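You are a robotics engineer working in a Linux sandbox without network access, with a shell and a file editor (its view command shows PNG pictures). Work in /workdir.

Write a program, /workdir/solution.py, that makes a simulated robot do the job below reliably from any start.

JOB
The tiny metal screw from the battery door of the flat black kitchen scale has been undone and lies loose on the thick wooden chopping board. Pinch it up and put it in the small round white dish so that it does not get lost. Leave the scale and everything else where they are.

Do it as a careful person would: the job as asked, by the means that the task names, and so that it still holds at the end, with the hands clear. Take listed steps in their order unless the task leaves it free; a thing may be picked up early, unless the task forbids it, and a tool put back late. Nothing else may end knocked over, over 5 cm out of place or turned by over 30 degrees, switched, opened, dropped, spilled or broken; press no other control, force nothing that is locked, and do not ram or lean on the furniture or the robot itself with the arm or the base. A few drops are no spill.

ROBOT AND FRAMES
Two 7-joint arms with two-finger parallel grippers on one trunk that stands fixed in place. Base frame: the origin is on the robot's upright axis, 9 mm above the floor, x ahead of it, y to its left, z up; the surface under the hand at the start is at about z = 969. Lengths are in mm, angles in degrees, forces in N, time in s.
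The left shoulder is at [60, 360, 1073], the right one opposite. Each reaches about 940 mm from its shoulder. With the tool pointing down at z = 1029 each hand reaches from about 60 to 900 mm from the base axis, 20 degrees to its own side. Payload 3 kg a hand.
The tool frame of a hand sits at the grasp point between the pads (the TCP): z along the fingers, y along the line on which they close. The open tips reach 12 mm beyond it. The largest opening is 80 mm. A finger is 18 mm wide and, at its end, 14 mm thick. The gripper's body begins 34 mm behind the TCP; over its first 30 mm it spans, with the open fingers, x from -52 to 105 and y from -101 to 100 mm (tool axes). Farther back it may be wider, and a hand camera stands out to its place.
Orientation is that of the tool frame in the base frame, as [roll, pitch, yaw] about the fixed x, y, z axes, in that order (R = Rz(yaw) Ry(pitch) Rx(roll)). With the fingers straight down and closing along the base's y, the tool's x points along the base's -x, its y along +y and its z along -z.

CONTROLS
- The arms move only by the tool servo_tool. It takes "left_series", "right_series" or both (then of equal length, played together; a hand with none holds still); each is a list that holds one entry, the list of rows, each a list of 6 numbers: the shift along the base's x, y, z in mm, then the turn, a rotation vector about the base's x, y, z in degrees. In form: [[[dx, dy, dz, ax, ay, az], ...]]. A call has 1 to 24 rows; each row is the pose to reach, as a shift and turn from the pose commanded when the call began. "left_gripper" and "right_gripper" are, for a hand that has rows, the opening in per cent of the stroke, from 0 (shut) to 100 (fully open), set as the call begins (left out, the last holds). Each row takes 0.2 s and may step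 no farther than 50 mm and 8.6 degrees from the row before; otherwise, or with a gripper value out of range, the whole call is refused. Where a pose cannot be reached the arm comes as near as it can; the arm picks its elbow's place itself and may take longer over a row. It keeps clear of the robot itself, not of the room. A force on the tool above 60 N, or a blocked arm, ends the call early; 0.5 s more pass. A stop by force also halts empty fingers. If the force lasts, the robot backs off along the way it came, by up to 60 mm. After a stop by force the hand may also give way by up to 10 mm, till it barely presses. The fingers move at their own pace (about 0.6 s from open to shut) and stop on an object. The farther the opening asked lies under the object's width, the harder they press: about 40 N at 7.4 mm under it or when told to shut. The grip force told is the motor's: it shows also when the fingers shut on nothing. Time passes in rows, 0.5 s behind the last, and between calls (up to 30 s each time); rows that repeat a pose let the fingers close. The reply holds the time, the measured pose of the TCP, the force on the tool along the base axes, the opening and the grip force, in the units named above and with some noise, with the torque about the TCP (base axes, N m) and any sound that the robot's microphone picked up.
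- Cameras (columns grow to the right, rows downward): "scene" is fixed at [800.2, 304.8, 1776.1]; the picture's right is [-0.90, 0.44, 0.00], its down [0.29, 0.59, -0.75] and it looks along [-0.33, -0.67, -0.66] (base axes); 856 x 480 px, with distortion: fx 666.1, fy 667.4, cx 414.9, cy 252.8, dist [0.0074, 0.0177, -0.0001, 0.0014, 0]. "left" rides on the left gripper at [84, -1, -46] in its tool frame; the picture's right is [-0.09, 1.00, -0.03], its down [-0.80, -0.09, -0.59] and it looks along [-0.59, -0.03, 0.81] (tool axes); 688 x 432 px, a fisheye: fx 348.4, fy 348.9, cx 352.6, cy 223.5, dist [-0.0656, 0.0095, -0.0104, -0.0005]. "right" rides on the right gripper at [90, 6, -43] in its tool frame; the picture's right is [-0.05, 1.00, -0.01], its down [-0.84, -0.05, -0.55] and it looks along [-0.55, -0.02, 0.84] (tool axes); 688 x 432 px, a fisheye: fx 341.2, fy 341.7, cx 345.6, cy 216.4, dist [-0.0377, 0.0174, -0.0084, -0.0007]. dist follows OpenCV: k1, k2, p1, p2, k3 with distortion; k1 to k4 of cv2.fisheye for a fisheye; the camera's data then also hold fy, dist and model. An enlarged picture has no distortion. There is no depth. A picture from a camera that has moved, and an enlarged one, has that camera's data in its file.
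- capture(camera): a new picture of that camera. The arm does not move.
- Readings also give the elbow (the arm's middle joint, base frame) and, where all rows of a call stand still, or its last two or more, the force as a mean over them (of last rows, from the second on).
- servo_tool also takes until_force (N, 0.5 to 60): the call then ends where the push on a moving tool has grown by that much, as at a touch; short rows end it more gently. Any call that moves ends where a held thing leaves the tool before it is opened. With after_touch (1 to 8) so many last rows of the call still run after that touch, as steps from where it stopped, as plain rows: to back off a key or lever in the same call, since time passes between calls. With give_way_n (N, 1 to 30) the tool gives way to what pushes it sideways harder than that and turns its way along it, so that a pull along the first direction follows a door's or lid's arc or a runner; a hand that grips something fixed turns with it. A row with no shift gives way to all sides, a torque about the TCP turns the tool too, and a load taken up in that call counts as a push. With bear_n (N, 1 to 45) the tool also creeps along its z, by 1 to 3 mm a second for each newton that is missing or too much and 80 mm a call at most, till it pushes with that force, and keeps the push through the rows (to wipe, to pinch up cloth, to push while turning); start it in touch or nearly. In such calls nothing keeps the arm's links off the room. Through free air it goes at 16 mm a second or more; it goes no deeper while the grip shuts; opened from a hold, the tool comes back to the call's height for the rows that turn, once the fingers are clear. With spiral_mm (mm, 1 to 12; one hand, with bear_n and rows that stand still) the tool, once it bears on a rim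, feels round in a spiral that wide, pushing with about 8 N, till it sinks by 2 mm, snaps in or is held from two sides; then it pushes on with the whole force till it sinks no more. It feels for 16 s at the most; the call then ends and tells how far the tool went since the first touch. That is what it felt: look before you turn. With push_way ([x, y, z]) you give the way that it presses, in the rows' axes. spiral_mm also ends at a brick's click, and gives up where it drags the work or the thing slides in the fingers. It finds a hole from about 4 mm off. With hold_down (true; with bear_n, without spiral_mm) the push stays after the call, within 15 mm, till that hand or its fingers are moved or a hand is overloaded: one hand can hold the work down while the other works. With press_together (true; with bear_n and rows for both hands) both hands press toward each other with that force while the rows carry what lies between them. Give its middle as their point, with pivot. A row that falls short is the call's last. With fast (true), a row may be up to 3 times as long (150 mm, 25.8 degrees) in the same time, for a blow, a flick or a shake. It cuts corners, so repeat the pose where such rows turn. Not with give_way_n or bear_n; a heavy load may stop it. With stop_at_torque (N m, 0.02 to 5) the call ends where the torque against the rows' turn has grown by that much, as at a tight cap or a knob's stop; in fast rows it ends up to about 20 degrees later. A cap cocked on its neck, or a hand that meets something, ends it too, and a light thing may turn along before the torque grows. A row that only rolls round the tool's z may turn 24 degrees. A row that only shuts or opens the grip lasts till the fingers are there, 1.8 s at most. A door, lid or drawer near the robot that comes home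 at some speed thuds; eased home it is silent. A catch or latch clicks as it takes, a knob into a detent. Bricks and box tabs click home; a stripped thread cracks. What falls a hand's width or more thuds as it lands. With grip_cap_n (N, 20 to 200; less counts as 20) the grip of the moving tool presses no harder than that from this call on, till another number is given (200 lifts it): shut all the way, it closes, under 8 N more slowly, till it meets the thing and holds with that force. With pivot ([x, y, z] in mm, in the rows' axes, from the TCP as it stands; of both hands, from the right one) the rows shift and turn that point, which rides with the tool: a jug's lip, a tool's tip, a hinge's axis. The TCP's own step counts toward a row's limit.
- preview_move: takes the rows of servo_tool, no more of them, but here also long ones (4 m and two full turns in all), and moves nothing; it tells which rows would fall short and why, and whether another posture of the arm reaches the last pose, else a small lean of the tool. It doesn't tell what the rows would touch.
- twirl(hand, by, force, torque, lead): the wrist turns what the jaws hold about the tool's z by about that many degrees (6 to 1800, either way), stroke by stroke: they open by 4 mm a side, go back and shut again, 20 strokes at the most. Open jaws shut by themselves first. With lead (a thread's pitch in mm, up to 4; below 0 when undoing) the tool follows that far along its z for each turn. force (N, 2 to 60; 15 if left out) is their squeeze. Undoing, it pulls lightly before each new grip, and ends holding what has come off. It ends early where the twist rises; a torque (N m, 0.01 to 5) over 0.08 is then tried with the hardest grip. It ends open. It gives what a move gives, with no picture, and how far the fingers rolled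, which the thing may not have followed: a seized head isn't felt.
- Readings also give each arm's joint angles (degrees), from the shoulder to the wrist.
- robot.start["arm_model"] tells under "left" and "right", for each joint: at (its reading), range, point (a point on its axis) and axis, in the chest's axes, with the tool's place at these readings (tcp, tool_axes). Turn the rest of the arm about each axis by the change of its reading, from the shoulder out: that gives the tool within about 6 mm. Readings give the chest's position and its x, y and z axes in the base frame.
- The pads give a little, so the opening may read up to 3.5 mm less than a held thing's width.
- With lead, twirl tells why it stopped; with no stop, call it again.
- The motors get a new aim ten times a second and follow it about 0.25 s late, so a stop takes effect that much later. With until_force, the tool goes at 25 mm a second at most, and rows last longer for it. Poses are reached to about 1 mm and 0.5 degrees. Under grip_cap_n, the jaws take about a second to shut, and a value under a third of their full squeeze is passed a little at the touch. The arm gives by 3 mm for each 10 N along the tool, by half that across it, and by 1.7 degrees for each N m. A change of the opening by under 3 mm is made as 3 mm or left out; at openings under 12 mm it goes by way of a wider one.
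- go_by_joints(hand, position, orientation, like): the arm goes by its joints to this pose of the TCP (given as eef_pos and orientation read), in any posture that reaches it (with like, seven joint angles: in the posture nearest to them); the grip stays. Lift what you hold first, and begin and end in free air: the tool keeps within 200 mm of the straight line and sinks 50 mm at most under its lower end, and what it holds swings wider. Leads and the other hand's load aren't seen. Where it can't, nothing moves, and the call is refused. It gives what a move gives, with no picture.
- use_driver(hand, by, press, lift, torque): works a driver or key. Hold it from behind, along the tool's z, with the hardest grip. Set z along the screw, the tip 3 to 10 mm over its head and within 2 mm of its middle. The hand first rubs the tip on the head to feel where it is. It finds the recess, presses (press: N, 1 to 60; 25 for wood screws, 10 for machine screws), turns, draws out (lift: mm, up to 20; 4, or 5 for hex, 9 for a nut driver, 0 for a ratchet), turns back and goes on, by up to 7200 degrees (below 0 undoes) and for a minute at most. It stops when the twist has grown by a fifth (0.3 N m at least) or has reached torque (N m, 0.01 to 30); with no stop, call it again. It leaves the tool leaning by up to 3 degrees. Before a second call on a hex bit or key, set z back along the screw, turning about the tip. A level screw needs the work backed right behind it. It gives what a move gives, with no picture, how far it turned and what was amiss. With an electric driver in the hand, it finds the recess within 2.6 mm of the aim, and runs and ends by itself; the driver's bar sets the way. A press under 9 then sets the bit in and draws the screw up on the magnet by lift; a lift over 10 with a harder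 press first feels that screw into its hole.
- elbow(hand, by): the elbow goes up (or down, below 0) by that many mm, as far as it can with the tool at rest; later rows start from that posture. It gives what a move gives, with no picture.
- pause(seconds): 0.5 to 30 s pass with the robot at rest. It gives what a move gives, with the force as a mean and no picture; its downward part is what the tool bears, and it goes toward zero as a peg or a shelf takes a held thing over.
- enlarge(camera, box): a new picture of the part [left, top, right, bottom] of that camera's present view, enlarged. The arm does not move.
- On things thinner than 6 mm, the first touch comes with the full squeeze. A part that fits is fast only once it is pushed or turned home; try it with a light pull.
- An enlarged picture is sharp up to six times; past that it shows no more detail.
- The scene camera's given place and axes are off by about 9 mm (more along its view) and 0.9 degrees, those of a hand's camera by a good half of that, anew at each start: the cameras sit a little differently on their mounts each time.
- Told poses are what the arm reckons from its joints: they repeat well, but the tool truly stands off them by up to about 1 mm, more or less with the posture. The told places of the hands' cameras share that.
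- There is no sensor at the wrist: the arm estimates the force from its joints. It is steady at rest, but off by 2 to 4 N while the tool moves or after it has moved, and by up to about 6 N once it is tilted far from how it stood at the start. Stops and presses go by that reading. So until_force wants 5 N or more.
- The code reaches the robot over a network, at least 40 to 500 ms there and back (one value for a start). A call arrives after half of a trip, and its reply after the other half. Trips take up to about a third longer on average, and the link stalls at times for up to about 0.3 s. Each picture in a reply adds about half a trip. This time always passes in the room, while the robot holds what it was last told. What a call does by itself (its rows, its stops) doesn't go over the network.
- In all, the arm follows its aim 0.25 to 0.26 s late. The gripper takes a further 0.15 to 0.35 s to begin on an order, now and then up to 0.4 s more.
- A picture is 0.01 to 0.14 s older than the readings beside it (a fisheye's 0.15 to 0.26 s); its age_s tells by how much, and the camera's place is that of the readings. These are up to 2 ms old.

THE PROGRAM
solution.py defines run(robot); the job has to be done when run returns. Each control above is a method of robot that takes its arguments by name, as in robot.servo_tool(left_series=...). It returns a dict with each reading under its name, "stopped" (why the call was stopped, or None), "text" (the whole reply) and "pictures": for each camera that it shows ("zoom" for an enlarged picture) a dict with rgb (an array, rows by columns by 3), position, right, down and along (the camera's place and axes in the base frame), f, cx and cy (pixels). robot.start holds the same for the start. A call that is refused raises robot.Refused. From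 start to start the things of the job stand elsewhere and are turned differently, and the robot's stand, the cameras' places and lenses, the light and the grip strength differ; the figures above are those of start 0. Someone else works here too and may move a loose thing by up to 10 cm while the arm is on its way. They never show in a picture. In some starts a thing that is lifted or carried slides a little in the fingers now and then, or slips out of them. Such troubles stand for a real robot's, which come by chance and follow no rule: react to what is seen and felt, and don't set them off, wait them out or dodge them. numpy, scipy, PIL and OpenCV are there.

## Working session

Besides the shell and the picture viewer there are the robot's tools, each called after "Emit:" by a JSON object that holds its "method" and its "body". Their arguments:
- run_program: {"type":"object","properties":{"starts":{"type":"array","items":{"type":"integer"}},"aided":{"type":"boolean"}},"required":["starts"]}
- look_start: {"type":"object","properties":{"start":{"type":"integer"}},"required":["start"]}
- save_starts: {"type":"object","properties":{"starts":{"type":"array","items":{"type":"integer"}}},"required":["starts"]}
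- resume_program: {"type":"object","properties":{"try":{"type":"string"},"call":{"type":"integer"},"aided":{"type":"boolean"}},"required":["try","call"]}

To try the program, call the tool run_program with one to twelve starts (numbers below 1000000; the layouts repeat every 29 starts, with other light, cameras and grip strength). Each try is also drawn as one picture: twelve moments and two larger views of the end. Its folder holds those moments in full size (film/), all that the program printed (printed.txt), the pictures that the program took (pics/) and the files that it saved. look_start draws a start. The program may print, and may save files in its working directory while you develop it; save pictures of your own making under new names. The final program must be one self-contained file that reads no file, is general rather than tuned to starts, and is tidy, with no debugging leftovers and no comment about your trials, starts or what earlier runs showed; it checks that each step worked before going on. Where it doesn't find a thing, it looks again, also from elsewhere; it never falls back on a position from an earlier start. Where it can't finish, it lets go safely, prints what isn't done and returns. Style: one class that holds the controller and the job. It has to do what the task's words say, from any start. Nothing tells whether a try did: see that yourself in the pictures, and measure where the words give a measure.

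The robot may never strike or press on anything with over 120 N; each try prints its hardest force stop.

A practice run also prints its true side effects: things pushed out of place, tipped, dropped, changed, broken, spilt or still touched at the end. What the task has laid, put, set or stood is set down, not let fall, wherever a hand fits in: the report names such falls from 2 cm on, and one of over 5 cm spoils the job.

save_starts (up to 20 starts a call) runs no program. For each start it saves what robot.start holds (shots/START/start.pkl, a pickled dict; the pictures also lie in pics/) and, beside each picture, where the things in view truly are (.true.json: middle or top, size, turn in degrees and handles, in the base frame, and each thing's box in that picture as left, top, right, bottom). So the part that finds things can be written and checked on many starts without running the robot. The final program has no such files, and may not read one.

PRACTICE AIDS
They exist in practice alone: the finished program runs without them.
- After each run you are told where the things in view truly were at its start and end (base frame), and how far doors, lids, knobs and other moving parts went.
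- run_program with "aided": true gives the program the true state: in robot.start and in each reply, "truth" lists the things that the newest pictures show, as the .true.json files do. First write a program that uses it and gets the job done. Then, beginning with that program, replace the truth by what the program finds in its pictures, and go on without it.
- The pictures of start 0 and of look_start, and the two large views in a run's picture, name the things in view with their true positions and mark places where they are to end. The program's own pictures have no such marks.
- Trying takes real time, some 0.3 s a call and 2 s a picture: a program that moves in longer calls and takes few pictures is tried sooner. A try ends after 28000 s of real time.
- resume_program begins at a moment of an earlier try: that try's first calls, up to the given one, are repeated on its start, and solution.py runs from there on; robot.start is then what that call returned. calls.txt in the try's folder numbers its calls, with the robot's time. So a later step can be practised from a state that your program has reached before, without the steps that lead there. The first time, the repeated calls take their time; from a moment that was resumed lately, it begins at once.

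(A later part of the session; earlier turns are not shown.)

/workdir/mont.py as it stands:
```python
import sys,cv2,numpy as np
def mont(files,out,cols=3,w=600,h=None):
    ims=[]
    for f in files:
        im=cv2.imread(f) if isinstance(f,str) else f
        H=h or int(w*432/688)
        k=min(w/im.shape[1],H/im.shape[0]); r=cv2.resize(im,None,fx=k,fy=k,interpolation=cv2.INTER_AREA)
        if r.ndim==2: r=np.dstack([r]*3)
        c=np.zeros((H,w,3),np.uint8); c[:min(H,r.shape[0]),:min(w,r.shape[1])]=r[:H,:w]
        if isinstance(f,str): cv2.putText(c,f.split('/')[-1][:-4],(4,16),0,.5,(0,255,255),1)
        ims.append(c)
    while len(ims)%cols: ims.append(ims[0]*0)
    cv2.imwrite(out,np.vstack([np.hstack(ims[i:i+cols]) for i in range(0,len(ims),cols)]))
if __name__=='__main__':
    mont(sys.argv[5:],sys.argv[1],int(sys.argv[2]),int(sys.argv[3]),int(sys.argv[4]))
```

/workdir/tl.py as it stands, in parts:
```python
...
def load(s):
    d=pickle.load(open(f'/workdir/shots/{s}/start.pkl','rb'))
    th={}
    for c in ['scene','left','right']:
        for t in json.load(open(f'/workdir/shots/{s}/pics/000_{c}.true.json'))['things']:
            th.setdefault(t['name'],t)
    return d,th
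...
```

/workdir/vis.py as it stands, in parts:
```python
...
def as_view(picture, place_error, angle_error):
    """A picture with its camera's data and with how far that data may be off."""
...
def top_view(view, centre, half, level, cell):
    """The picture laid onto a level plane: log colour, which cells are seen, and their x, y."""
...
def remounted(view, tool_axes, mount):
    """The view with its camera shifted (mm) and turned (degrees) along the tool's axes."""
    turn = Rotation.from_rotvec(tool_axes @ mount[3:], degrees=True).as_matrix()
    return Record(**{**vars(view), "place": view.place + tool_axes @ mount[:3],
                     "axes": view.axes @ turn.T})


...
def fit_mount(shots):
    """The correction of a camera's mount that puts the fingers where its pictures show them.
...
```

Emit:
{"method": "run_program", "body": {"starts": [2,4,5,6,8,9,16,18,19,23,24,26], "aided": true}}

```text
start 2: the program ran to its end; ended at 38 s after 30 calls; force stops 0; side effects: none; picture: runs/009_start2/film.png
truly, at the start (base frame, mm): screw middle [621.0, -253.0, 899.0], turned 40.0 degrees; ramekin middle [784.0, -238.0, 917.0], turned 107.0 degrees; kitchen scale middle [576.0, -373.0, 904.0], turned 49.0 degrees; kitchen scale tare button middle [660.0, -387.0, 914.0], slid to -0.0 (shut 0.0, open 2.0); chopping board middle [631.0, -302.0, 871.0], turned -131.0 degrees
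truly, at the end (base frame, mm): screw middle [691.0, -211.0, 903.0], turned 98.0 degrees; ramekin middle [696.0, -211.0, 917.0], turned 107.0 degrees; chopping board middle [631.0, -302.0, 871.0], turned -131.0 degrees; kitchen scale tare button middle [660.0, -387.0, 914.0], slid to -0.0 (shut 0.0, open 2.0); kitchen scale middle [576.0, -373.0, 904.0], turned 49.0 degrees; microwave time dial middle [948.0, -213.0, 912.0], turned to 0.0 degrees (shut 0.0, open 240.0); microwave start button middle [955.0, -231.0, 979.0], slid to -0.0 (shut 0.0, open 2.0); microwave door middle [971.0, -3.0, 970.0], turned to 0.0 degrees (shut 0.0, open 100.0); toaster lever middle [973.0, -472.0, 963.0], slid to -0.0 (shut 0.0, open 70.0); toaster middle [995.0, -454.0, 933.0], turned -51.0 degrees; kitchen roll middle [825.0, -586.0, 957.0], turned -132.0 degrees; kitchen roll stand middle [825.0, -586.0, 983.0], turned -132.0 degrees
truly, parts that move: kitchen scale tare button slides from 0 (shut) to 2 (open) mm: -0 at the start, -0 to -0 on the way, -0 at the end; oven mode dial turns from 0 (shut) to 270 (open) degrees: 0 at the start, 0 to 0 on the way, 0 at the end; microwave start button slides from 0 (shut) to 2 (open) mm: -0 at the start, -0 to -0 on the way, -0 at the end; microwave time dial turns from 0 (shut) to 240 (open) degrees: 0 at the start, 0 to 0 on the way, 0 at the end; microwave stop button slides from 0 (shut) to 2 (open) mm: -0 at the start, -0 to -0 on the way, -0 at the end; toaster lever slides from 0 (shut) to 70 (open) mm: -0 at the start, -0 to -0 on the way, -0 at the end; microwave door turns from 0 (shut) to 100 (open) degrees: 0 at the start, 0 to 0 on the way, 0 at the end; toaster browning dial turns from 0 (shut) to 250 (open) degrees: 100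 at the start, 100 to 100 on the way, 100 at the end

start 4: the program ran to its end; ended at 39 s after 30 calls; force stops 0; side effects: none; picture: runs/009_start4/film.png
truly, at the start (base frame, mm): screw middle [576.0, 331.0, 1028.0], turned 128.0 degrees; ramekin middle [683.0, 337.0, 1049.0], turned -73.0 degrees; kitchen scale middle [645.0, 143.0, 1034.0], turned 86.0 degrees
truly, at the end (base frame, mm): screw middle [677.0, 338.0, 1032.0], turned 89.0 degrees; ramekin middle [683.0, 337.0, 1049.0], turned -73.0 degrees; chopping board middle [647.0, 246.0, 995.0], turned -94.0 degrees; kitchen scale tare button middle [733.0, 188.0, 1045.0], slid to -0.0 (shut 0.0, open 2.0); kitchen scale middle [645.0, 143.0, 1034.0], turned 86.0 degrees; microwave start button middle [814.0, 607.0, 1121.0], slid to -0.0 (shut 0.0, open 2.0); microwave time dial middle [792.0, 616.0, 1043.0], turned to 0.0 degrees (shut 0.0, open 240.0); microwave stop button middle [783.0, 637.0, 1121.0], slid to -0.0 (shut 0.0, open 2.0); toaster cancel button middle [993.0, 338.0, 1006.0], slid to -0.0 (shut 0.0, open 2.0); kitchen roll middle [1005.0, 255.0, 1095.0], turned -46.0 degrees; toaster lever middle [1032.0, 433.0, 1102.0], slid to -0.0 (shut 0.0, open 81.0); kitchen roll stand middle [1005.0, 255.0, 1125.0], turned -46.0 degrees; toaster middle [1034.0, 466.0, 1067.0], turned -4.0 degrees; toaster browning dial middle [1057.0, 330.0, 1006.0], turned to 100.0 degrees (shut 0.0, open 250.0); salt mill button middle [1008.0, 135.0, 1145.0], slid to -0.0 (shut 0.0, open 2.0); electric salt mill middle [1008.0, 135.0, 1054.0], turned -88.0 degrees
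truly, parts that move: kitchen scale tare button slides from 0 (shut) to 2 (open) mm: -0 at the start, -0 to -0 on the way, -0 at the end; microwave time dial turns from 0 (shut) to 240 (open) degrees: 0 at the start, 0 to 0 on the way, 0 at the end; microwave start button slides from 0 (shut) to 2 (open) mm: -0 at the start, -0 to -0 on the way, -0 at the end; microwave stop button slides from 0 (shut) to 2 (open) mm: -0 at the start, -0 to -0 on the way, -0 at the end; toaster cancel button slides from 0 (shut) to 2 (open) mm: -0 at the start, -0 to -0 on the way, -0 at the end; toaster lever slides from 0 (shut) to 81 (open) mm: -0 at the start, -0 to -0 on the way, -0 at the end; toaster browning dial turns from 0 (shut) to 250 (open) degrees: 100 at the start, 100 to 100 on the way, 100 at the end; salt mill button slides from 0 (shut) to 2 (open) mm: -0 at the start, -0 to -0 on the way, -0 at the end

start 5: the program ran to its end; ended at 49 s after 30 calls; force stops 0; side effects: none; picture: runs/009_start5/film.png
truly, at the start (base frame, mm): screw middle [776.0, -179.0, 1034.0], turned 96.0 degrees; ramekin middle [839.0, -255.0, 1054.0], turned 20.0 degrees; kitchen scale middle [692.0, -327.0, 1040.0], turned 42.0 degrees
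truly, at the end (base frame, mm): screw middle [917.0, -217.0, 1038.0], turned 105.0 degrees; ramekin middle [917.0, -218.0, 1054.0], turned 20.0 degrees; microwave start button middle [1023.0, -137.0, 1126.0], slid to -0.0 (shut 0.0, open 2.0); microwave time dial middle [1013.0, -116.0, 1048.0], turned to 0.0 degrees (shut 0.0, open 240.0); microwave stop button middle [1021.0, -95.0, 1126.0], slid to -0.0 (shut 0.0, open 2.0); chopping board middle [765.0, -254.0, 1001.0], turned -138.0 degrees; kitchen scale tare button middle [787.0, -355.0, 1051.0], slid to -0.0 (shut 0.0, open 2.0); kitchen scale middle [692.0, -327.0, 1040.0], turned 42.0 degrees; toaster lever middle [1059.0, -412.0, 1107.0], slid to -0.0 (shut 0.0, open 81.0); toaster middle [1083.0, -390.0, 1073.0], turned -48.0 degrees; microwave door middle [1026.0, 126.0, 1116.0], turned to 0.0 degrees (shut 0.0, open 100.0); toaster browning dial middle [1005.0, -503.0, 1012.0], turned to 100.0 degrees (shut 0.0, open 250.0); microwave middle [1186.0, 75.0, 1109.0], turned -87.0 degrees; kitchen roll middle [950.0, -557.0, 1100.0], turned -125.0 degrees; kitchen roll stand middle [950.0, -557.0, 1130.0], turned -125.0 degrees; toaster cord middle [1220.0, -410.0, 1043.0]
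truly, parts that move: kitchen scale tare button slides from 0 (shut) to 2 (open) mm: -0 at the start, -0 to -0 on the way, -0 at the end; oven mode dial turns from 0 (shut) to 270 (open) degrees: 0 at the start, 0 to 0 on the way, 0 at the end; microwave start button slides from 0 (shut) to 2 (open) mm: -0 at the start, -0 to -0 on the way, -0 at the end; microwave time dial turns from 0 (shut) to 240 (open) degrees: 0 at the start, 0 to 0 on the way, 0 at the end; microwave stop button slides from 0 (shut) to 2 (open) mm: -0 at the start, -0 to -0 on the way, -0 at the end; toaster lever slides from 0 (shut) to 81 (open) mm: -0 at the start, -0 to -0 on the way, -0 at the end; toaster browning dial turns from 0 (shut) to 250 (open) degrees: 100 at the start, 100 to 100 on the way, 100 at the end; salt mill button slides from 0 (shut) to 2 (open) mm: -0 at the start, -0 to -0 on the way, -0 at the end

start 6: the program ran to its end; ended at 47 s after 30 calls; force stops 0; side effects: none; picture: runs/009_start6/film.png
truly, at the start (base frame, mm): screw middle [679.0, -153.0, 909.0], turned -174.0 degrees; ramekin middle [759.0, -216.0, 927.0], turned -155.0 degrees; kitchen scale middle [619.0, -309.0, 915.0], turned 52.0 degrees; kitchen scale tare button middle [706.0, -320.0, 924.0], slid to -0.0 (shut 0.0, open 2.0); chopping board middle [672.0, -235.0, 880.0], turned -128.0 degrees; oven mode dial middle [341.0, -450.0, 757.0], turned to 0.0 degrees (shut 0.0, open 270.0); pepper mill button middle [799.0, -642.0, 1011.0], slid to -0.0 (shut 0.0, open 2.0)
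truly, at the end (base frame, mm): screw middle [753.0, -217.0, 913.0], turned 100.0 degrees; ramekin middle [759.0, -216.0, 927.0], turned -155.0 degrees; chopping board middle [672.0, -235.0, 880.0], turned -128.0 degrees; kitchen scale tare button middle [706.0, -320.0, 924.0], slid to -0.0 (shut 0.0, open 2.0); kitchen scale middle [619.0, -309.0, 915.0], turned 52.0 degrees; microwave start button middle [987.0, -116.0, 990.0], slid to -0.0 (shut 0.0, open 2.0); microwave time dial middle [977.0, -98.0, 922.0], turned to 0.0 degrees (shut 0.0, open 240.0); microwave stop button middle [983.0, -79.0, 990.0], slid to -0.0 (shut 0.0, open 2.0); toaster lever middle [1037.0, -355.0, 974.0], slid to -0.0 (shut 0.0, open 71.0); toaster middle [1057.0, -334.0, 944.0], turned -44.0 degrees; toaster browning dial middle [996.0, -439.0, 890.0], turned to 100.0 degrees (shut 0.0, open 250.0); microwave door middle [973.0, 116.0, 981.0], turned to 0.0 degrees (shut 0.0, open 100.0); salt mill button middle [861.0, -578.0, 1011.0], slid to -0.0 (shut 0.0, open 2.0); kitchen roll middle [969.0, -525.0, 967.0], turned -100.0 degrees; electric salt mill middle [861.0, -578.0, 932.0], turned -93.0 degrees; kitchen roll stand middle [969.0, -525.0, 994.0], turned -100.0 degrees
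truly, parts that move: kitchen scale tare button slides from 0 (shut) to 2 (open) mm: -0 at the start, -0 to -0 on the way, -0 at the end; oven mode dial turns from 0 (shut) to 270 (open) degrees: 0 at the start, 0 to 0 on the way, 0 at the end; pepper mill button slides from 0 (shut) to 2 (open) mm: -0 at the start, -0 to -0 on the way, -0 at the end; microwave start button slides from 0 (shut) to 2 (open) mm: -0 at the start, -0 to -0 on the way, -0 at the end; microwave time dial turns from 0 (shut) to 240 (open) degrees: 0 at the start, 0 to 0 on the way, 0 at the end; microwave stop button slides from 0 (shut) to 2 (open) mm: -0 at the start, -0 to -0 on the way, -0 at the end; toaster lever slides from 0 (shut) to 71 (open) mm: -0 at the start, -0 to -0 on the way, -0 at the end; salt mill button slides from 0 (shut) to 2 (open) mm: -0 at the start, -0 to -0 on the way, -0 at the end

start 8: the program ran to its end; ended at 18 s after 16 calls; force stops 0; side effects: none; picture: runs/009_start8/film.png
truly, at the start (base frame, mm): screw middle [750.0, -99.0, 1008.0], turned -139.0 degrees; ramekin middle [839.0, -68.0, 1028.0], turned 120.0 degrees; kitchen scale middle [716.0, -269.0, 1014.0], turned 50.0 degrees; kitchen scale tare button middle [812.0, -283.0, 1025.0], slid to -0.0 (shut 0.0, open 2.0); chopping board middle [778.0, -188.0, 976.0], turned -130.0 degrees
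truly, at the end (base frame, mm): screw middle [750.0, -99.0, 1008.0], turned -139.0 degrees; ramekin middle [839.0, -68.0, 1028.0], turned 120.0 degrees; chopping board middle [778.0, -188.0, 976.0], turned -130.0 degrees; microwave time dial middle [1008.0, -12.0, 1022.0], turned to 0.0 degrees (shut 0.0, open 240.0); microwave start button middle [1020.0, -31.0, 1099.0], slid to -0.0 (shut 0.0, open 2.0); microwave stop button middle [1013.0, 11.0, 1099.0], slid to -0.0 (shut 0.0, open 2.0); kitchen scale tare button middle [812.0, -283.0, 1025.0], slid to -0.0 (shut 0.0, open 2.0); kitchen scale middle [716.0, -269.0, 1014.0], turned 50.0 degrees; toaster cancel button middle [1007.0, -347.0, 987.0], slid to -0.0 (shut 0.0, open 2.0); microwave door middle [988.0, 226.0, 1089.0], turned to 0.0 degrees (shut 0.0, open 100.0); toaster lever middle [1092.0, -294.0, 1080.0], slid to -0.0 (shut 0.0, open 79.0); toaster middle [1113.0, -269.0, 1047.0], turned -40.0 degrees; toaster browning dial middle [1052.0, -390.0, 987.0], turned to 100.0 degrees (shut 0.0, open 250.0); microwave middle [1151.0, 198.0, 1082.0], turned -80.0 degrees; kitchen roll middle [986.0, -459.0, 1073.0], turned -86.0 degrees; kitchen roll stand middle [986.0, -459.0, 1103.0], turned -86.0 degrees
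truly, parts that move: kitchen scale tare button slides from 0 (shut) to 2 (open) mm: -0 at the start, -0 to -0 on the way, -0 at the end; oven mode dial turns from 0 (shut) to 270 (open) degrees: 0 at the start, 0 to 0 on the way, 0 at the end; microwave start button slides from 0 (shut) to 2 (open) mm: -0 at the start, -0 to -0 on the way, -0 at the end; microwave time dial turns from 0 (shut) to 240 (open) degrees: 0 at the start, 0 to 0 on the way, 0 at the end; microwave stop button slides from 0 (shut) to 2 (open) mm: -0 at the start, -0 to -0 on the way, -0 at the end; toaster lever slides from 0 (shut) to 79 (open) mm: -0 at the start, -0 to -0 on the way, -0 at the end; microwave door turns from 0 (shut) to 100 (open) degrees: 0 at the start, 0 to 0 on the way, 0 at the end; toaster browning dial turns from 0 (shut) to 250 (open) degrees: 100 at the start, 100 to 100 on the way, 100 at the end

start 9: the program ran to its end; ended at 21 s after 16 calls; force stops 0; side effects: none; picture: runs/009_start9/film.png
truly, at the start (base frame, mm): screw middle [605.0, 263.0, 934.0], turned -118.0 degrees; ramekin middle [649.0, 369.0, 953.0], turned -104.0 degrees; kitchen scale middle [667.0, 91.0, 939.0], turned 84.0 degrees; microwave door middle [648.0, 684.0, 1009.0], turned to 0.0 degrees (shut 0.0, open 100.0); kitchen scale tare button middle [749.0, 129.0, 949.0], slid to -0.0 (shut 0.0, open 2.0); chopping board middle [673.0, 185.0, 904.0], turned -96.0 degrees; microwave stop button middle [782.0, 532.0, 1018.0], slid to -0.0 (shut 0.0, open 2.0); speaker middle [758.0, 768.0, 1158.0], turned -44.0 degrees; microwave start button middle [810.0, 505.0, 1018.0], slid to -0.0 (shut 0.0, open 2.0)
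truly, at the end (base frame, mm): screw middle [604.0, 261.0, 934.0], turned -118.0 degrees; ramekin middle [687.0, 312.0, 953.0], turned -105.0 degrees; chopping board middle [673.0, 185.0, 904.0], turned -96.0 degrees; kitchen scale tare button middle [749.0, 129.0, 949.0], slid to -0.0 (shut 0.0, open 2.0); kitchen scale middle [667.0, 91.0, 939.0], turned 84.0 degrees; microwave start button middle [810.0, 505.0, 1018.0], slid to -0.0 (shut 0.0, open 2.0); microwave time dial middle [791.0, 513.0, 947.0], turned to 0.0 degrees (shut 0.0, open 240.0); microwave stop button middle [782.0, 532.0, 1018.0], slid to -0.0 (shut 0.0, open 2.0); toaster lever middle [1006.0, 343.0, 1001.0], slid to -0.0 (shut 0.0, open 74.0); kitchen roll middle [976.0, 162.0, 995.0], turned -89.0 degrees; toaster middle [1009.0, 373.0, 970.0], turned -5.0 degrees; kitchen roll stand middle [976.0, 162.0, 1022.0], turned -89.0 degrees; microwave door middle [648.0, 684.0, 1009.0], turned to 0.0 degrees (shut 0.0, open 100.0); microwave middle [787.0, 749.0, 1003.0], turned -44.0 degrees
truly, parts that move: microwave door turns from 0 (shut) to 100 (open) degrees: 0 at the start, 0 to 0 on the way, 0 at the end; kitchen scale tare button slides from 0 (shut) to 2 (open) mm: -0 at the start, -0 to -0 on the way, -0 at the end; microwave stop button slides from 0 (shut) to 2 (open) mm: -0 at the start, -0 to -0 on the way, -0 at the end; microwave start button slides from 0 (shut) to 2 (open) mm: -0 at the start, -0 to -0 on the way, -0 at the end; microwave time dial turns from 0 (shut) to 240 (open) degrees: 0 at the start, 0 to 0 on the way, 0 at the end; toaster lever slides from 0 (shut) to 74 (open) mm: -0 at the start, -0 to -0 on the way, -0 at the end; toaster browning dial turns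 from 0 (shut) to 250 (open) degrees: 100 at the start, 100 to 100 on the way, 100 at the end; toaster cancel button slides from 0 (shut) to 2 (open) mm: -0 at the start, -0 to -0 on the way, -0 at the end

start 16: the program ran to its end; ended at 20 s after 16 calls; force stops 0; side effects: none; picture: runs/009_start16/film.png
truly, at the start (base frame, mm): screw middle [646.0, 408.0, 1028.0], turned 176.0 degrees; ramekin middle [749.0, 414.0, 1048.0], turned 104.0 degrees; kitchen scale middle [711.0, 218.0, 1034.0], turned 88.0 degrees; microwave door middle [615.0, 800.0, 1110.0], turned to 0.0 degrees (shut 0.0, open 100.0)
truly, at the end (base frame, mm): screw middle [646.0, 408.0, 1028.0], turned 176.0 degrees; ramekin middle [749.0, 414.0, 1048.0], turned 104.0 degrees; chopping board middle [709.0, 321.0, 995.0], turned -92.0 degrees; kitchen scale tare button middle [797.0, 267.0, 1044.0], slid to -0.0 (shut 0.0, open 2.0); kitchen scale middle [711.0, 218.0, 1034.0], turned 88.0 degrees; microwave start button middle [803.0, 615.0, 1120.0], slid to -0.0 (shut 0.0, open 2.0); microwave time dial middle [782.0, 622.0, 1042.0], turned to 0.0 degrees (shut 0.0, open 240.0); microwave stop button middle [771.0, 643.0, 1120.0], slid to -0.0 (shut 0.0, open 2.0); kitchen roll middle [986.0, 268.0, 1094.0], turned -102.0 degrees; toaster lever middle [1027.0, 450.0, 1101.0], slid to -0.0 (shut 0.0, open 81.0); toaster middle [1028.0, 483.0, 1067.0], turned -2.0 degrees; kitchen roll stand middle [986.0, 268.0, 1124.0], turned -102.0 degrees; microwave door middle [615.0, 800.0, 1110.0], turned to 0.0 degrees (shut 0.0, open 100.0); toaster cord middle [1138.0, 569.0, 1036.0]; microwave middle [763.0, 880.0, 1103.0], turned -41.0 degrees; salt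 mill button middle [1094.0, 144.0, 1143.0], slid to -0.0 (shut 0.0, open 2.0)
truly, parts that move: microwave door turns from 0 (shut) to 100 (open) degrees: 0 at the start, 0 to 0 on the way, 0 at the end; kitchen scale tare button slides from 0 (shut) to 2 (open) mm: -0 at the start, -0 to -0 on the way, -0 at the end; microwave start button slides from 0 (shut) to 2 (open) mm: -0 at the start, -0 to -0 on the way, -0 at the end; microwave time dial turns from 0 (shut) to 240 (open) degrees: 0 at the start, 0 to 0 on the way, 0 at the end; microwave stop button slides from 0 (shut) to 2 (open) mm: -0 at the start, -0 to -0 on the way, -0 at the end; toaster lever slides from 0 (shut) to 81 (open) mm: -0 at the start, -0 to -0 on the way, -0 at the end; toaster browning dial turns from 0 (shut) to 250 (open) degrees: 100 at the start, 100 to 100 on the way, 100 at the end; toaster cancel button slides from 0 (shut) to 2 (open) mm: -0 at the start, -0 to -0 on the way, -0 at the end

start 18: the program ran to its end; ended at 52 s after 41 calls; force stops 0; side effects: none; picture: runs/009_start18/film.png
truly, at the start (base frame, mm): screw middle [585.0, -193.0, 927.0], turned 96.0 degrees; ramekin middle [653.0, -215.0, 946.0], turned 91.0 degrees; kitchen scale middle [567.0, -328.0, 933.0], turned 57.0 degrees; kitchen scale tare button middle [656.0, -330.0, 942.0], slid to -0.0 (shut 0.0, open 2.0); chopping board middle [614.0, -247.0, 898.0], turned -123.0 degrees
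truly, at the end (base frame, mm): screw middle [721.0, -162.0, 930.0], turned 12.0 degrees; ramekin middle [727.0, -160.0, 946.0], turned 90.0 degrees; chopping board middle [614.0, -247.0, 898.0], turned -123.0 degrees; kitchen scale tare button middle [656.0, -330.0, 942.0], slid to -0.0 (shut 0.0, open 2.0); kitchen scale middle [567.0, -328.0, 933.0], turned 57.0 degrees; microwave start button middle [947.0, -77.0, 1010.0], slid to -0.0 (shut 0.0, open 2.0); microwave time dial middle [936.0, -60.0, 940.0], turned to 0.0 degrees (shut 0.0, open 240.0); microwave stop button middle [940.0, -40.0, 1010.0], slid to -0.0 (shut 0.0, open 2.0); kitchen roll middle [865.0, -426.0, 987.0], turned -124.0 degrees; kitchen roll stand middle [865.0, -426.0, 1014.0], turned -124.0 degrees; toaster lever middle [1016.0, -318.0, 993.0], slid to -0.0 (shut 0.0, open 73.0); microwave door middle [916.0, 158.0, 1001.0], turned to 0.0 degrees (shut 0.0, open 100.0); toaster middle [1034.0, -295.0, 962.0], turned -40.0 degrees; toaster browning dial middle [980.0, -406.0, 908.0], turned to 100.0 degrees (shut 0.0, open 250.0); microwave middle [1065.0, 133.0, 995.0], turned -79.0 degrees
truly, parts that move: kitchen scale tare button slides from 0 (shut) to 2 (open) mm: -0 at the start, -0 to -0 on the way, -0 at the end; oven mode dial turns from 0 (shut) to 270 (open) degrees: 0 at the start, 0 to 0 on the way, 0 at the end; microwave start button slides from 0 (shut) to 2 (open) mm: -0 at the start, -0 to -0 on the way, -0 at the end; microwave time dial turns from 0 (shut) to 240 (open) degrees: 0 at the start, 0 to 0 on the way, 0 at the end; microwave stop button slides from 0 (shut) to 2 (open) mm: -0 at the start, -0 to -0 on the way, -0 at the end; toaster cancel button slides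 from 0 (shut) to 2 (open) mm: -0 at the start, -0 to -0 on the way, -0 at the end; toaster lever slides from 0 (shut) to 73 (open) mm: -0 at the start, -0 to -0 on the way, -0 at the end; toaster browning dial turns from 0 (shut) to 250 (open) degrees: 100 at the start, 100 to 100 on the way, 100 at the end

start 19: the program ran to its end; ended at 23 s after 16 calls; force stops 0; side effects: none; picture: runs/009_start19/film.png
truly, at the start (base frame, mm): screw middle [662.0, -152.0, 930.0], turned -91.0 degrees; ramekin middle [675.0, -85.0, 948.0], turned 70.0 degrees; kitchen scale middle [614.0, -331.0, 935.0], turned 53.0 degrees; kitchen scale tare button middle [703.0, -339.0, 945.0], slid to -0.0 (shut 0.0, open 2.0); pepper mill button middle [801.0, -579.0, 1034.0], slid to -0.0 (shut 0.0, open 2.0); chopping board middle [666.0, -253.0, 900.0], turned -127.0 degrees; microwave door middle [927.0, 168.0, 1004.0], turned to 0.0 degrees (shut 0.0, open 100.0); electric pepper mill middle [801.0, -579.0, 953.0], turned -148.0 degrees; microwave stop button middle [950.0, -31.0, 1013.0], slid to -0.0 (shut 0.0, open 2.0)
truly, at the end (base frame, mm): screw middle [662.0, -152.0, 930.0], turned -91.0 degrees; ramekin middle [675.0, -85.0, 948.0], turned 70.0 degrees; chopping board middle [666.0, -253.0, 900.0], turned -127.0 degrees; kitchen scale middle [614.0, -331.0, 935.0], turned 53.0 degrees; kitchen scale tare button middle [703.0, -339.0, 945.0], slid to -0.0 (shut 0.0, open 2.0); microwave time dial middle [945.0, -51.0, 943.0], turned to 0.0 degrees (shut 0.0, open 240.0); microwave stop button middle [950.0, -31.0, 1013.0], slid to -0.0 (shut 0.0, open 2.0); microwave start button middle [957.0, -68.0, 1013.0], slid to -0.0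 (shut 0.0, open 2.0); microwave door middle [927.0, 168.0, 1004.0], turned to 0.0 degrees (shut 0.0, open 100.0); toaster cancel button middle [944.0, -359.0, 910.0], slid to -0.0 (shut 0.0, open 2.0); toaster lever middle [1023.0, -310.0, 996.0], slid to -0.0 (shut 0.0, open 73.0); toaster middle [1042.0, -288.0, 965.0], turned -40.0 degrees
truly, parts that move: kitchen scale tare button slides from 0 (shut) to 2 (open) mm: -0 at the start, -0 to -0 on the way, -0 at the end; pepper mill button slides from 0 (shut) to 2 (open) mm: -0 at the start, -0 to -0 on the way, -0 at the end; microwave door turns from 0 (shut) to 100 (open) degrees: 0 at the start, 0 to 0 on the way, 0 at the end; microwave stop button slides from 0 (shut) to 2 (open) mm: -0 at the start, -0 to -0 on the way, -0 at the end; oven mode dial turns from 0 (shut) to 270 (open) degrees: 0 at the start, 0 to 0 on the way, 0 at the end; microwave time dial turns from 0 (shut) to 240 (open) degrees: 0 at the start, 0 to 0 on the way, 0 at the end; microwave start button slides from 0 (shut) to 2 (open) mm: -0 at the start, -0 to -0 on the way, -0 at the end; toaster cancel button slides from 0 (shut) to 2 (open) mm: -0 at the start, -0 to -0 on the way, -0 at the end

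start 23: the program ran to its end; ended at 40 s after 30 calls; force stops 0; side effects: none; picture: runs/009_start23/film.png
truly, at the start (base frame, mm): screw middle [567.0, 291.0, 946.0], turned -74.0 degrees; ramekin middle [574.0, 378.0, 965.0], turned 15.0 degrees; kitchen scale middle [613.0, 117.0, 951.0], turned 82.0 degrees
truly, at the end (base frame, mm): screw middle [625.0, 319.0, 949.0], turned -89.0 degrees; ramekin middle [632.0, 319.0, 965.0], turned 14.0 degrees; chopping board middle [621.0, 211.0, 916.0], turned -98.0 degrees; kitchen scale middle [613.0, 117.0, 951.0], turned 82.0 degrees; microwave start button middle [824.0, 538.0, 1030.0], slid to -0.0 (shut 0.0, open 2.0); microwave time dial middle [805.0, 546.0, 959.0], turned to 0.0 degrees (shut 0.0, open 240.0); microwave stop button middle [797.0, 566.0, 1030.0], slid to -0.0 (shut 0.0, open 2.0); microwave door middle [667.0, 720.0, 1021.0], turned to 0.0 degrees (shut 0.0, open 100.0); toaster cancel button middle [975.0, 287.0, 926.0], slid to -0.0 (shut 0.0, open 2.0); kitchen roll middle [963.0, 164.0, 1006.0], turned -89.0 degrees; toaster lever middle [1014.0, 371.0, 1013.0], slid to -0.0 (shut 0.0, open 74.0); kitchen roll stand middle [963.0, 164.0, 1034.0], turned -89.0 degrees; toaster middle [1018.0, 401.0, 981.0], turned -7.0 degrees; toaster browning dial middle [1033.0, 276.0, 926.0], turned to 100.0 degrees (shut 0.0, open 250.0)
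truly, parts that move: kitchen scale tare button slides from 0 (shut) to 2 (open) mm: -0 at the start, -0 to -0 on the way, -0 at the end; microwave stop button slides from 0 (shut) to 2 (open) mm: -0 at the start, -0 to -0 on the way, -0 at the end; microwave time dial turns from 0 (shut) to 240 (open) degrees: 0 at the start, 0 to 0 on the way, 0 at the end; microwave start button slides from 0 (shut) to 2 (open) mm: -0 at the start, -0 to -0 on the way, -0 at the end; microwave door turns from 0 (shut) to 100 (open) degrees: 0 at the start, 0 to 0 on the way, 0 at the end; toaster cancel button slides from 0 (shut) to 2 (open) mm: -0 at the start, -0 to -0 on the way, -0 at the end; toaster lever slides from 0 (shut) to 74 (open) mm: -0 at the start, -0 to -0 on the way, -0 at the end; toaster browning dial turns from 0 (shut) to 250 (open) degrees: 100 at the start, 100 to 100 on the way, 100 at the end

start 24: the program ran to its end; ended at 37 s after 30 calls; force stops 0; side effects: none; picture: runs/009_start24/film.png
truly, at the start (base frame, mm): screw middle [721.0, -268.0, 1024.0], turned -123.0 degrees; ramekin middle [775.0, -195.0, 1044.0], turned 60.0 degrees; kitchen scale middle [666.0, -408.0, 1030.0], turned 42.0 degrees
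truly, at the end (base frame, mm): screw middle [813.0, -278.0, 1028.0], turned -77.0 degrees; ramekin middle [819.0, -278.0, 1044.0], turned 59.0 degrees; chopping board middle [739.0, -335.0, 991.0], turned -138.0 degrees; kitchen scale tare button middle [761.0, -436.0, 1040.0], slid to -0.0 (shut 0.0, open 2.0); kitchen scale middle [666.0, -408.0, 1030.0], turned 42.0 degrees; microwave start button middle [1020.0, -195.0, 1116.0], slid to -0.0 (shut 0.0, open 2.0); microwave time dial middle [1010.0, -174.0, 1038.0], turned to 0.0 degrees (shut 0.0, open 240.0); microwave stop button middle [1018.0, -152.0, 1116.0], slid to -0.0 (shut 0.0, open 2.0); toaster lever middle [1057.0, -471.0, 1097.0], slid to -0.0 (shut 0.0, open 81.0); toaster middle [1082.0, -448.0, 1063.0], turned -48.0 degrees; kitchen roll middle [876.0, -602.0, 1090.0], turned 163.0 degrees; kitchen roll stand middle [876.0, -602.0, 1120.0], turned 163.0 degrees; toaster browning dial middle [1004.0, -562.0, 1002.0], turned to 100.0 degrees (shut 0.0, open 250.0); microwave door middle [1022.0, 69.0, 1106.0], turned to 0.0 degrees (shut 0.0, open 100.0)
truly, parts that move: kitchen scale tare button slides from 0 (shut) to 2 (open) mm: -0 at the start, -0 to -0 on the way, -0 at the end; oven mode dial turns from 0 (shut) to 270 (open) degrees: 0 at the start, 0 to 0 on the way, 0 at the end; microwave time dial turns from 0 (shut) to 240 (open) degrees: 0 at the start, 0 to 0 on the way, 0 at the end; microwave start button slides from 0 (shut) to 2 (open) mm: -0 at the start, -0 to -0 on the way, -0 at the end; microwave stop button slides from 0 (shut) to 2 (open) mm: -0 at the start, -0 to -0 on the way, -0 at the end; microwave door turns from 0 (shut) to 100 (open) degrees: 0 at the start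, 0 to 0 on the way, 0 at the end; toaster cancel button slides from 0 (shut) to 2 (open) mm: -0 at the start, -0 to -0 on the way, -0 at the end; toaster lever slides from 0 (shut) to 81 (open) mm: -0 at the start, -0 to -0 on the way, -0 at the end

start 26: the program ran to its end; ended at 47 s after 30 calls; force stops 0; side effects: none; picture: runs/009_start26/film.png
truly, at the start (base frame, mm): screw middle [581.0, 287.0, 900.0], turned -99.0 degrees; ramekin middle [561.0, 345.0, 917.0], turned 111.0 degrees; microwave stop button middle [693.0, 626.0, 979.0], slid to -0.0 (shut 0.0, open 2.0); microwave door middle [553.0, 757.0, 971.0], turned to 0.0 degrees (shut 0.0, open 100.0); microwave start button middle [721.0, 603.0, 979.0], slid to -0.0 (shut 0.0, open 2.0); microwave time dial middle [702.0, 608.0, 912.0], turned to 0.0 degrees (shut 0.0, open 240.0); speaker middle [649.0, 846.0, 1112.0], turned -39.0 degrees; speaker stand middle [679.0, 831.0, 1147.0], turned -39.0 degrees; kitchen scale middle [674.0, 161.0, 905.0], turned 100.0 degrees; chopping board middle [654.0, 248.0, 871.0], turned -80.0 degrees; microwave middle [678.0, 831.0, 965.0], turned -39.0 degrees
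truly, at the end (base frame, mm): screw middle [637.0, 367.0, 903.0], turned -92.0 degrees; ramekin middle [643.0, 366.0, 917.0], turned 111.0 degrees; chopping board middle [654.0, 248.0, 871.0], turned -80.0 degrees; kitchen scale tare button middle [738.0, 218.0, 914.0], slid to -0.0 (shut 0.0, open 2.0); microwave start button middle [721.0, 603.0, 979.0], slid to -0.0 (shut 0.0, open 2.0); microwave time dial middle [702.0, 608.0, 912.0], turned to 0.0 degrees (shut 0.0, open 240.0); microwave stop button middle [693.0, 626.0, 979.0], slid to -0.0 (shut 0.0, open 2.0); kitchen scale middle [674.0, 161.0, 905.0], turned 100.0 degrees; kitchen roll middle [881.0, 288.0, 957.0], turned -67.0 degrees; toaster cancel button middle [893.0, 383.0, 881.0], slid to -0.0 (shut 0.0, open 2.0); kitchen roll stand middle [881.0, 288.0, 983.0], turned -67.0 degrees; toaster lever middle [920.0, 467.0, 963.0], slid to -0.0 (shut 0.0, open 70.0); toaster middle [920.0, 495.0, 933.0], turned 0.0 degrees; toaster browning dial middle [948.0, 379.0, 881.0], turned to 100.0 degrees (shut 0.0, open 250.0); microwave door middle [553.0, 757.0, 971.0], turned to 0.0 degrees (shut 0.0, open 100.0); pepper mill button middle [924.0, 135.0, 1000.0], slid to -0.0 (shut 0.0, open 2.0)
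truly, parts that move: microwave stop button slides from 0 (shut) to 2 (open) mm: -0 at the start, -0 to -0 on the way, -0 at the end; microwave door turns from 0 (shut) to 100 (open) degrees: 0 at the start, 0 to 0 on the way, 0 at the end; microwave start button slides from 0 (shut) to 2 (open) mm: -0 at the start, -0 to -0 on the way, -0 at the end; microwave time dial turns from 0 (shut) to 240 (open) degrees: 0 at the start, 0 to 0 on the way, 0 at the end; kitchen scale tare button slides from 0 (shut) to 2 (open) mm: -0 at the start, -0 to -0 on the way, -0 at the end; pepper mill button slides from 0 (shut) to 2 (open) mm: -0 at the start, -0 to -0 on the way, -0 at the end; toaster browning dial turns from 0 (shut) to 250 (open) degrees: 100 at the start, 100 to 100 on the way, 100 at the end; salt mill button slides from 0 (shut) to 2 (open) mm: -0 at the start, -0 to -0 on the way, -0 at the end
```

```bash
cd /workdir && for s in 2 4 5 6 8 9 16 18 19 23 24 26; do echo "$s: $(grep -E 'floor|LOST|leant|too near|sound' runs/009_start$s/txt.txt | cut -c1-200| tr '\n' ';') moved@ $(grep dish runs/009_start$s/txt.txt | awk '{k=$(NF-2)$(NF-1); if(NR>1&&k!=p)print $1; p=k}' | tr '\n' ' ') held $(grep -B1 held runs/009_start$s/txt.txt | grep -o ' o [0-9.]* [0-9.]*' | tr '\n' ' ')"; done;  sed 's/the force on the tool changed.*got/FORCE/' runs/009_start18/txt.txt | cut -c1-150 | sed -n '15,24p'
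```

```text
2: floor touch 4.1 rim 42.0 lean 0; moved@ survey  held  o 2.1 38.9 
4: floor touch 4.0 rim 48.0 lean 0; moved@  held  o 3.0 27.8 
5: floor touch 12.9 rim 48.0 lean 28; moved@ survey down  held  o 2.5 47.2 
6: floor touch 3.4 rim 42.0 lean 0; moved@  held  o 2.1 52.9 
8: too near; moved@  held 
9: too near; moved@ hover  held 
16: too near; moved@  held 
18: LOST;floor touch 4.0 rim 43.0 lean 0; moved@ survey held  held  o 2.4 35.3  o 0.0 27.3  o 2.0 35.1 
19: too near; moved@  held 
23: floor touch 3.8 rim 43.0 lean 0; moved@ survey  held  o 2.2 44.6 
24: floor touch 4.8 rim 48.0 lean 0; moved@ survey  held  o 2.4 49.7 
26: floor touch 2.9 rim 41.0 lean 0; moved@ hover down  held  o 1.9 44.0 
20.0 [ 585.5 -191.8  935.3] err [-0.1  0.   0.6] [-0.   0.1 -0.1] F [0.2, 0.9, 2.7] o 2.4 34.8 None []
21.8 [ 585.5 -191.8  989. ] err [-0.2  0.1  0.2] [-0.   0.1 -0.1] F [0.1, -0.1, 1.2] o 2.4 35.3 None []
  held [585.0, -192.0, 980.0] 97.0 30 dish [727.0, -159.0, 946.0]
23.0 [ 721.2 -160.4  989. ] err [-92.  -22.   -0.5] [-0.1  0.4 -5. ] F [0.3, 0.3, 1.2] o 0.0 27.3 stopped in row 3 (right hand): the held thing left t
  overdish [609.0, -196.0, 926.0] -67.0 150 dish [727.0, -159.0, 946.0]
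LOST
24.6 [ 609. -196. 1009.] err [-0.3 -0.2  0.2] [-0.1 -0.1 -0. ] F [-0.4, -0.9, 1.6] o 80.0 0.1 None []
  hover [609.0, -196.0, 926.0] -67.0 150 dish [727.0, -159.0, 946.0]
26.5 [ 609. -196.  959.] err [-0.8  0.3  0.4] [-0.1 -0.  -0. ] F [0.0, 0.0, 1.2] o 20.4 0.0 None []
  low [609.0, -196.0, 926.0] -67.0 150 dish [727.0, -159.0, 946.0]
```

```bash
cd /workdir && cat > ds.py <<'E'
import pickle,glob,numpy as np
from vis import *
def pose(L,h): return np.array(L[h+'_eef_pos']),Rotation.from_euler('xyz',L[h+'_orientation'],degrees=True).as_matrix()
def build(run):
    log=pickle.load(open(run+'/log.pkl','rb'))
    h='left' if log[0][3]['screw']['centre'][1]>0 else 'right'
    shots=[(as_view(L['pictures'][h],1,.3),*pose(last,h),last[h+'_opening']) for t,L,last,th in log if t in('start','gate','gate2')]
    m,sc=fit_mount(shots); out=[]
    for t,L,last,th in log:
        if t in('move','start'): continue
        pic=list(L['pictures'].values())[0]; p,R=pose(last,h)
        v=as_view(pic,7,.9) if t=='zoom_scene' else remounted(as_view(pic,1,.4),R,m)
        out.append(dict(run=run,tag='zoom' if t=='zoom_'+h else t,view=v,p=p,R=R,o=last[h+'_opening'],th=th,h=h,m=m))
    return out
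if __name__=='__main__':
    pickle.dump([d for r in sorted(glob.glob('runs/00[89]_*')) for d in build(r)],open('ds.pkl','wb'))
E
python3 ds.py && python3 -c "
import pickle,cv2,numpy as np
from vis import *
from mont import mont
D=pickle.load(open('ds.pkl','rb')); runs=sorted({d['run'] for d in D}); ims=[]
for tag in ['zoom','zoom_scene','survey','hover','low','after','after2']:
    for r in runs:
        ds=[d for d in D if d['run']==r and d['tag']==tag]
        if not ds: ims.append(np.zeros((128,128,3),np.uint8)); continue
        d=ds[0]; S=d['th']['screw']['centre']
        c,ok,xy=top_view(d['view'],S,48,S[2]-.5,.75)
        im=np.ascontiguousarray((np.exp(c)-12).clip(0,255).astype(np.uint8)[...,::-1]); im[64,64]=(0,0,255)
        if tag=='zoom': cv2.putText(im,r.split('start')[1],(3,15),0,.5,(0,255,255),1)
        ims.append(im)
mont(ims,'v/a.png',15,128,128)
"
```

```text
(no output)
```

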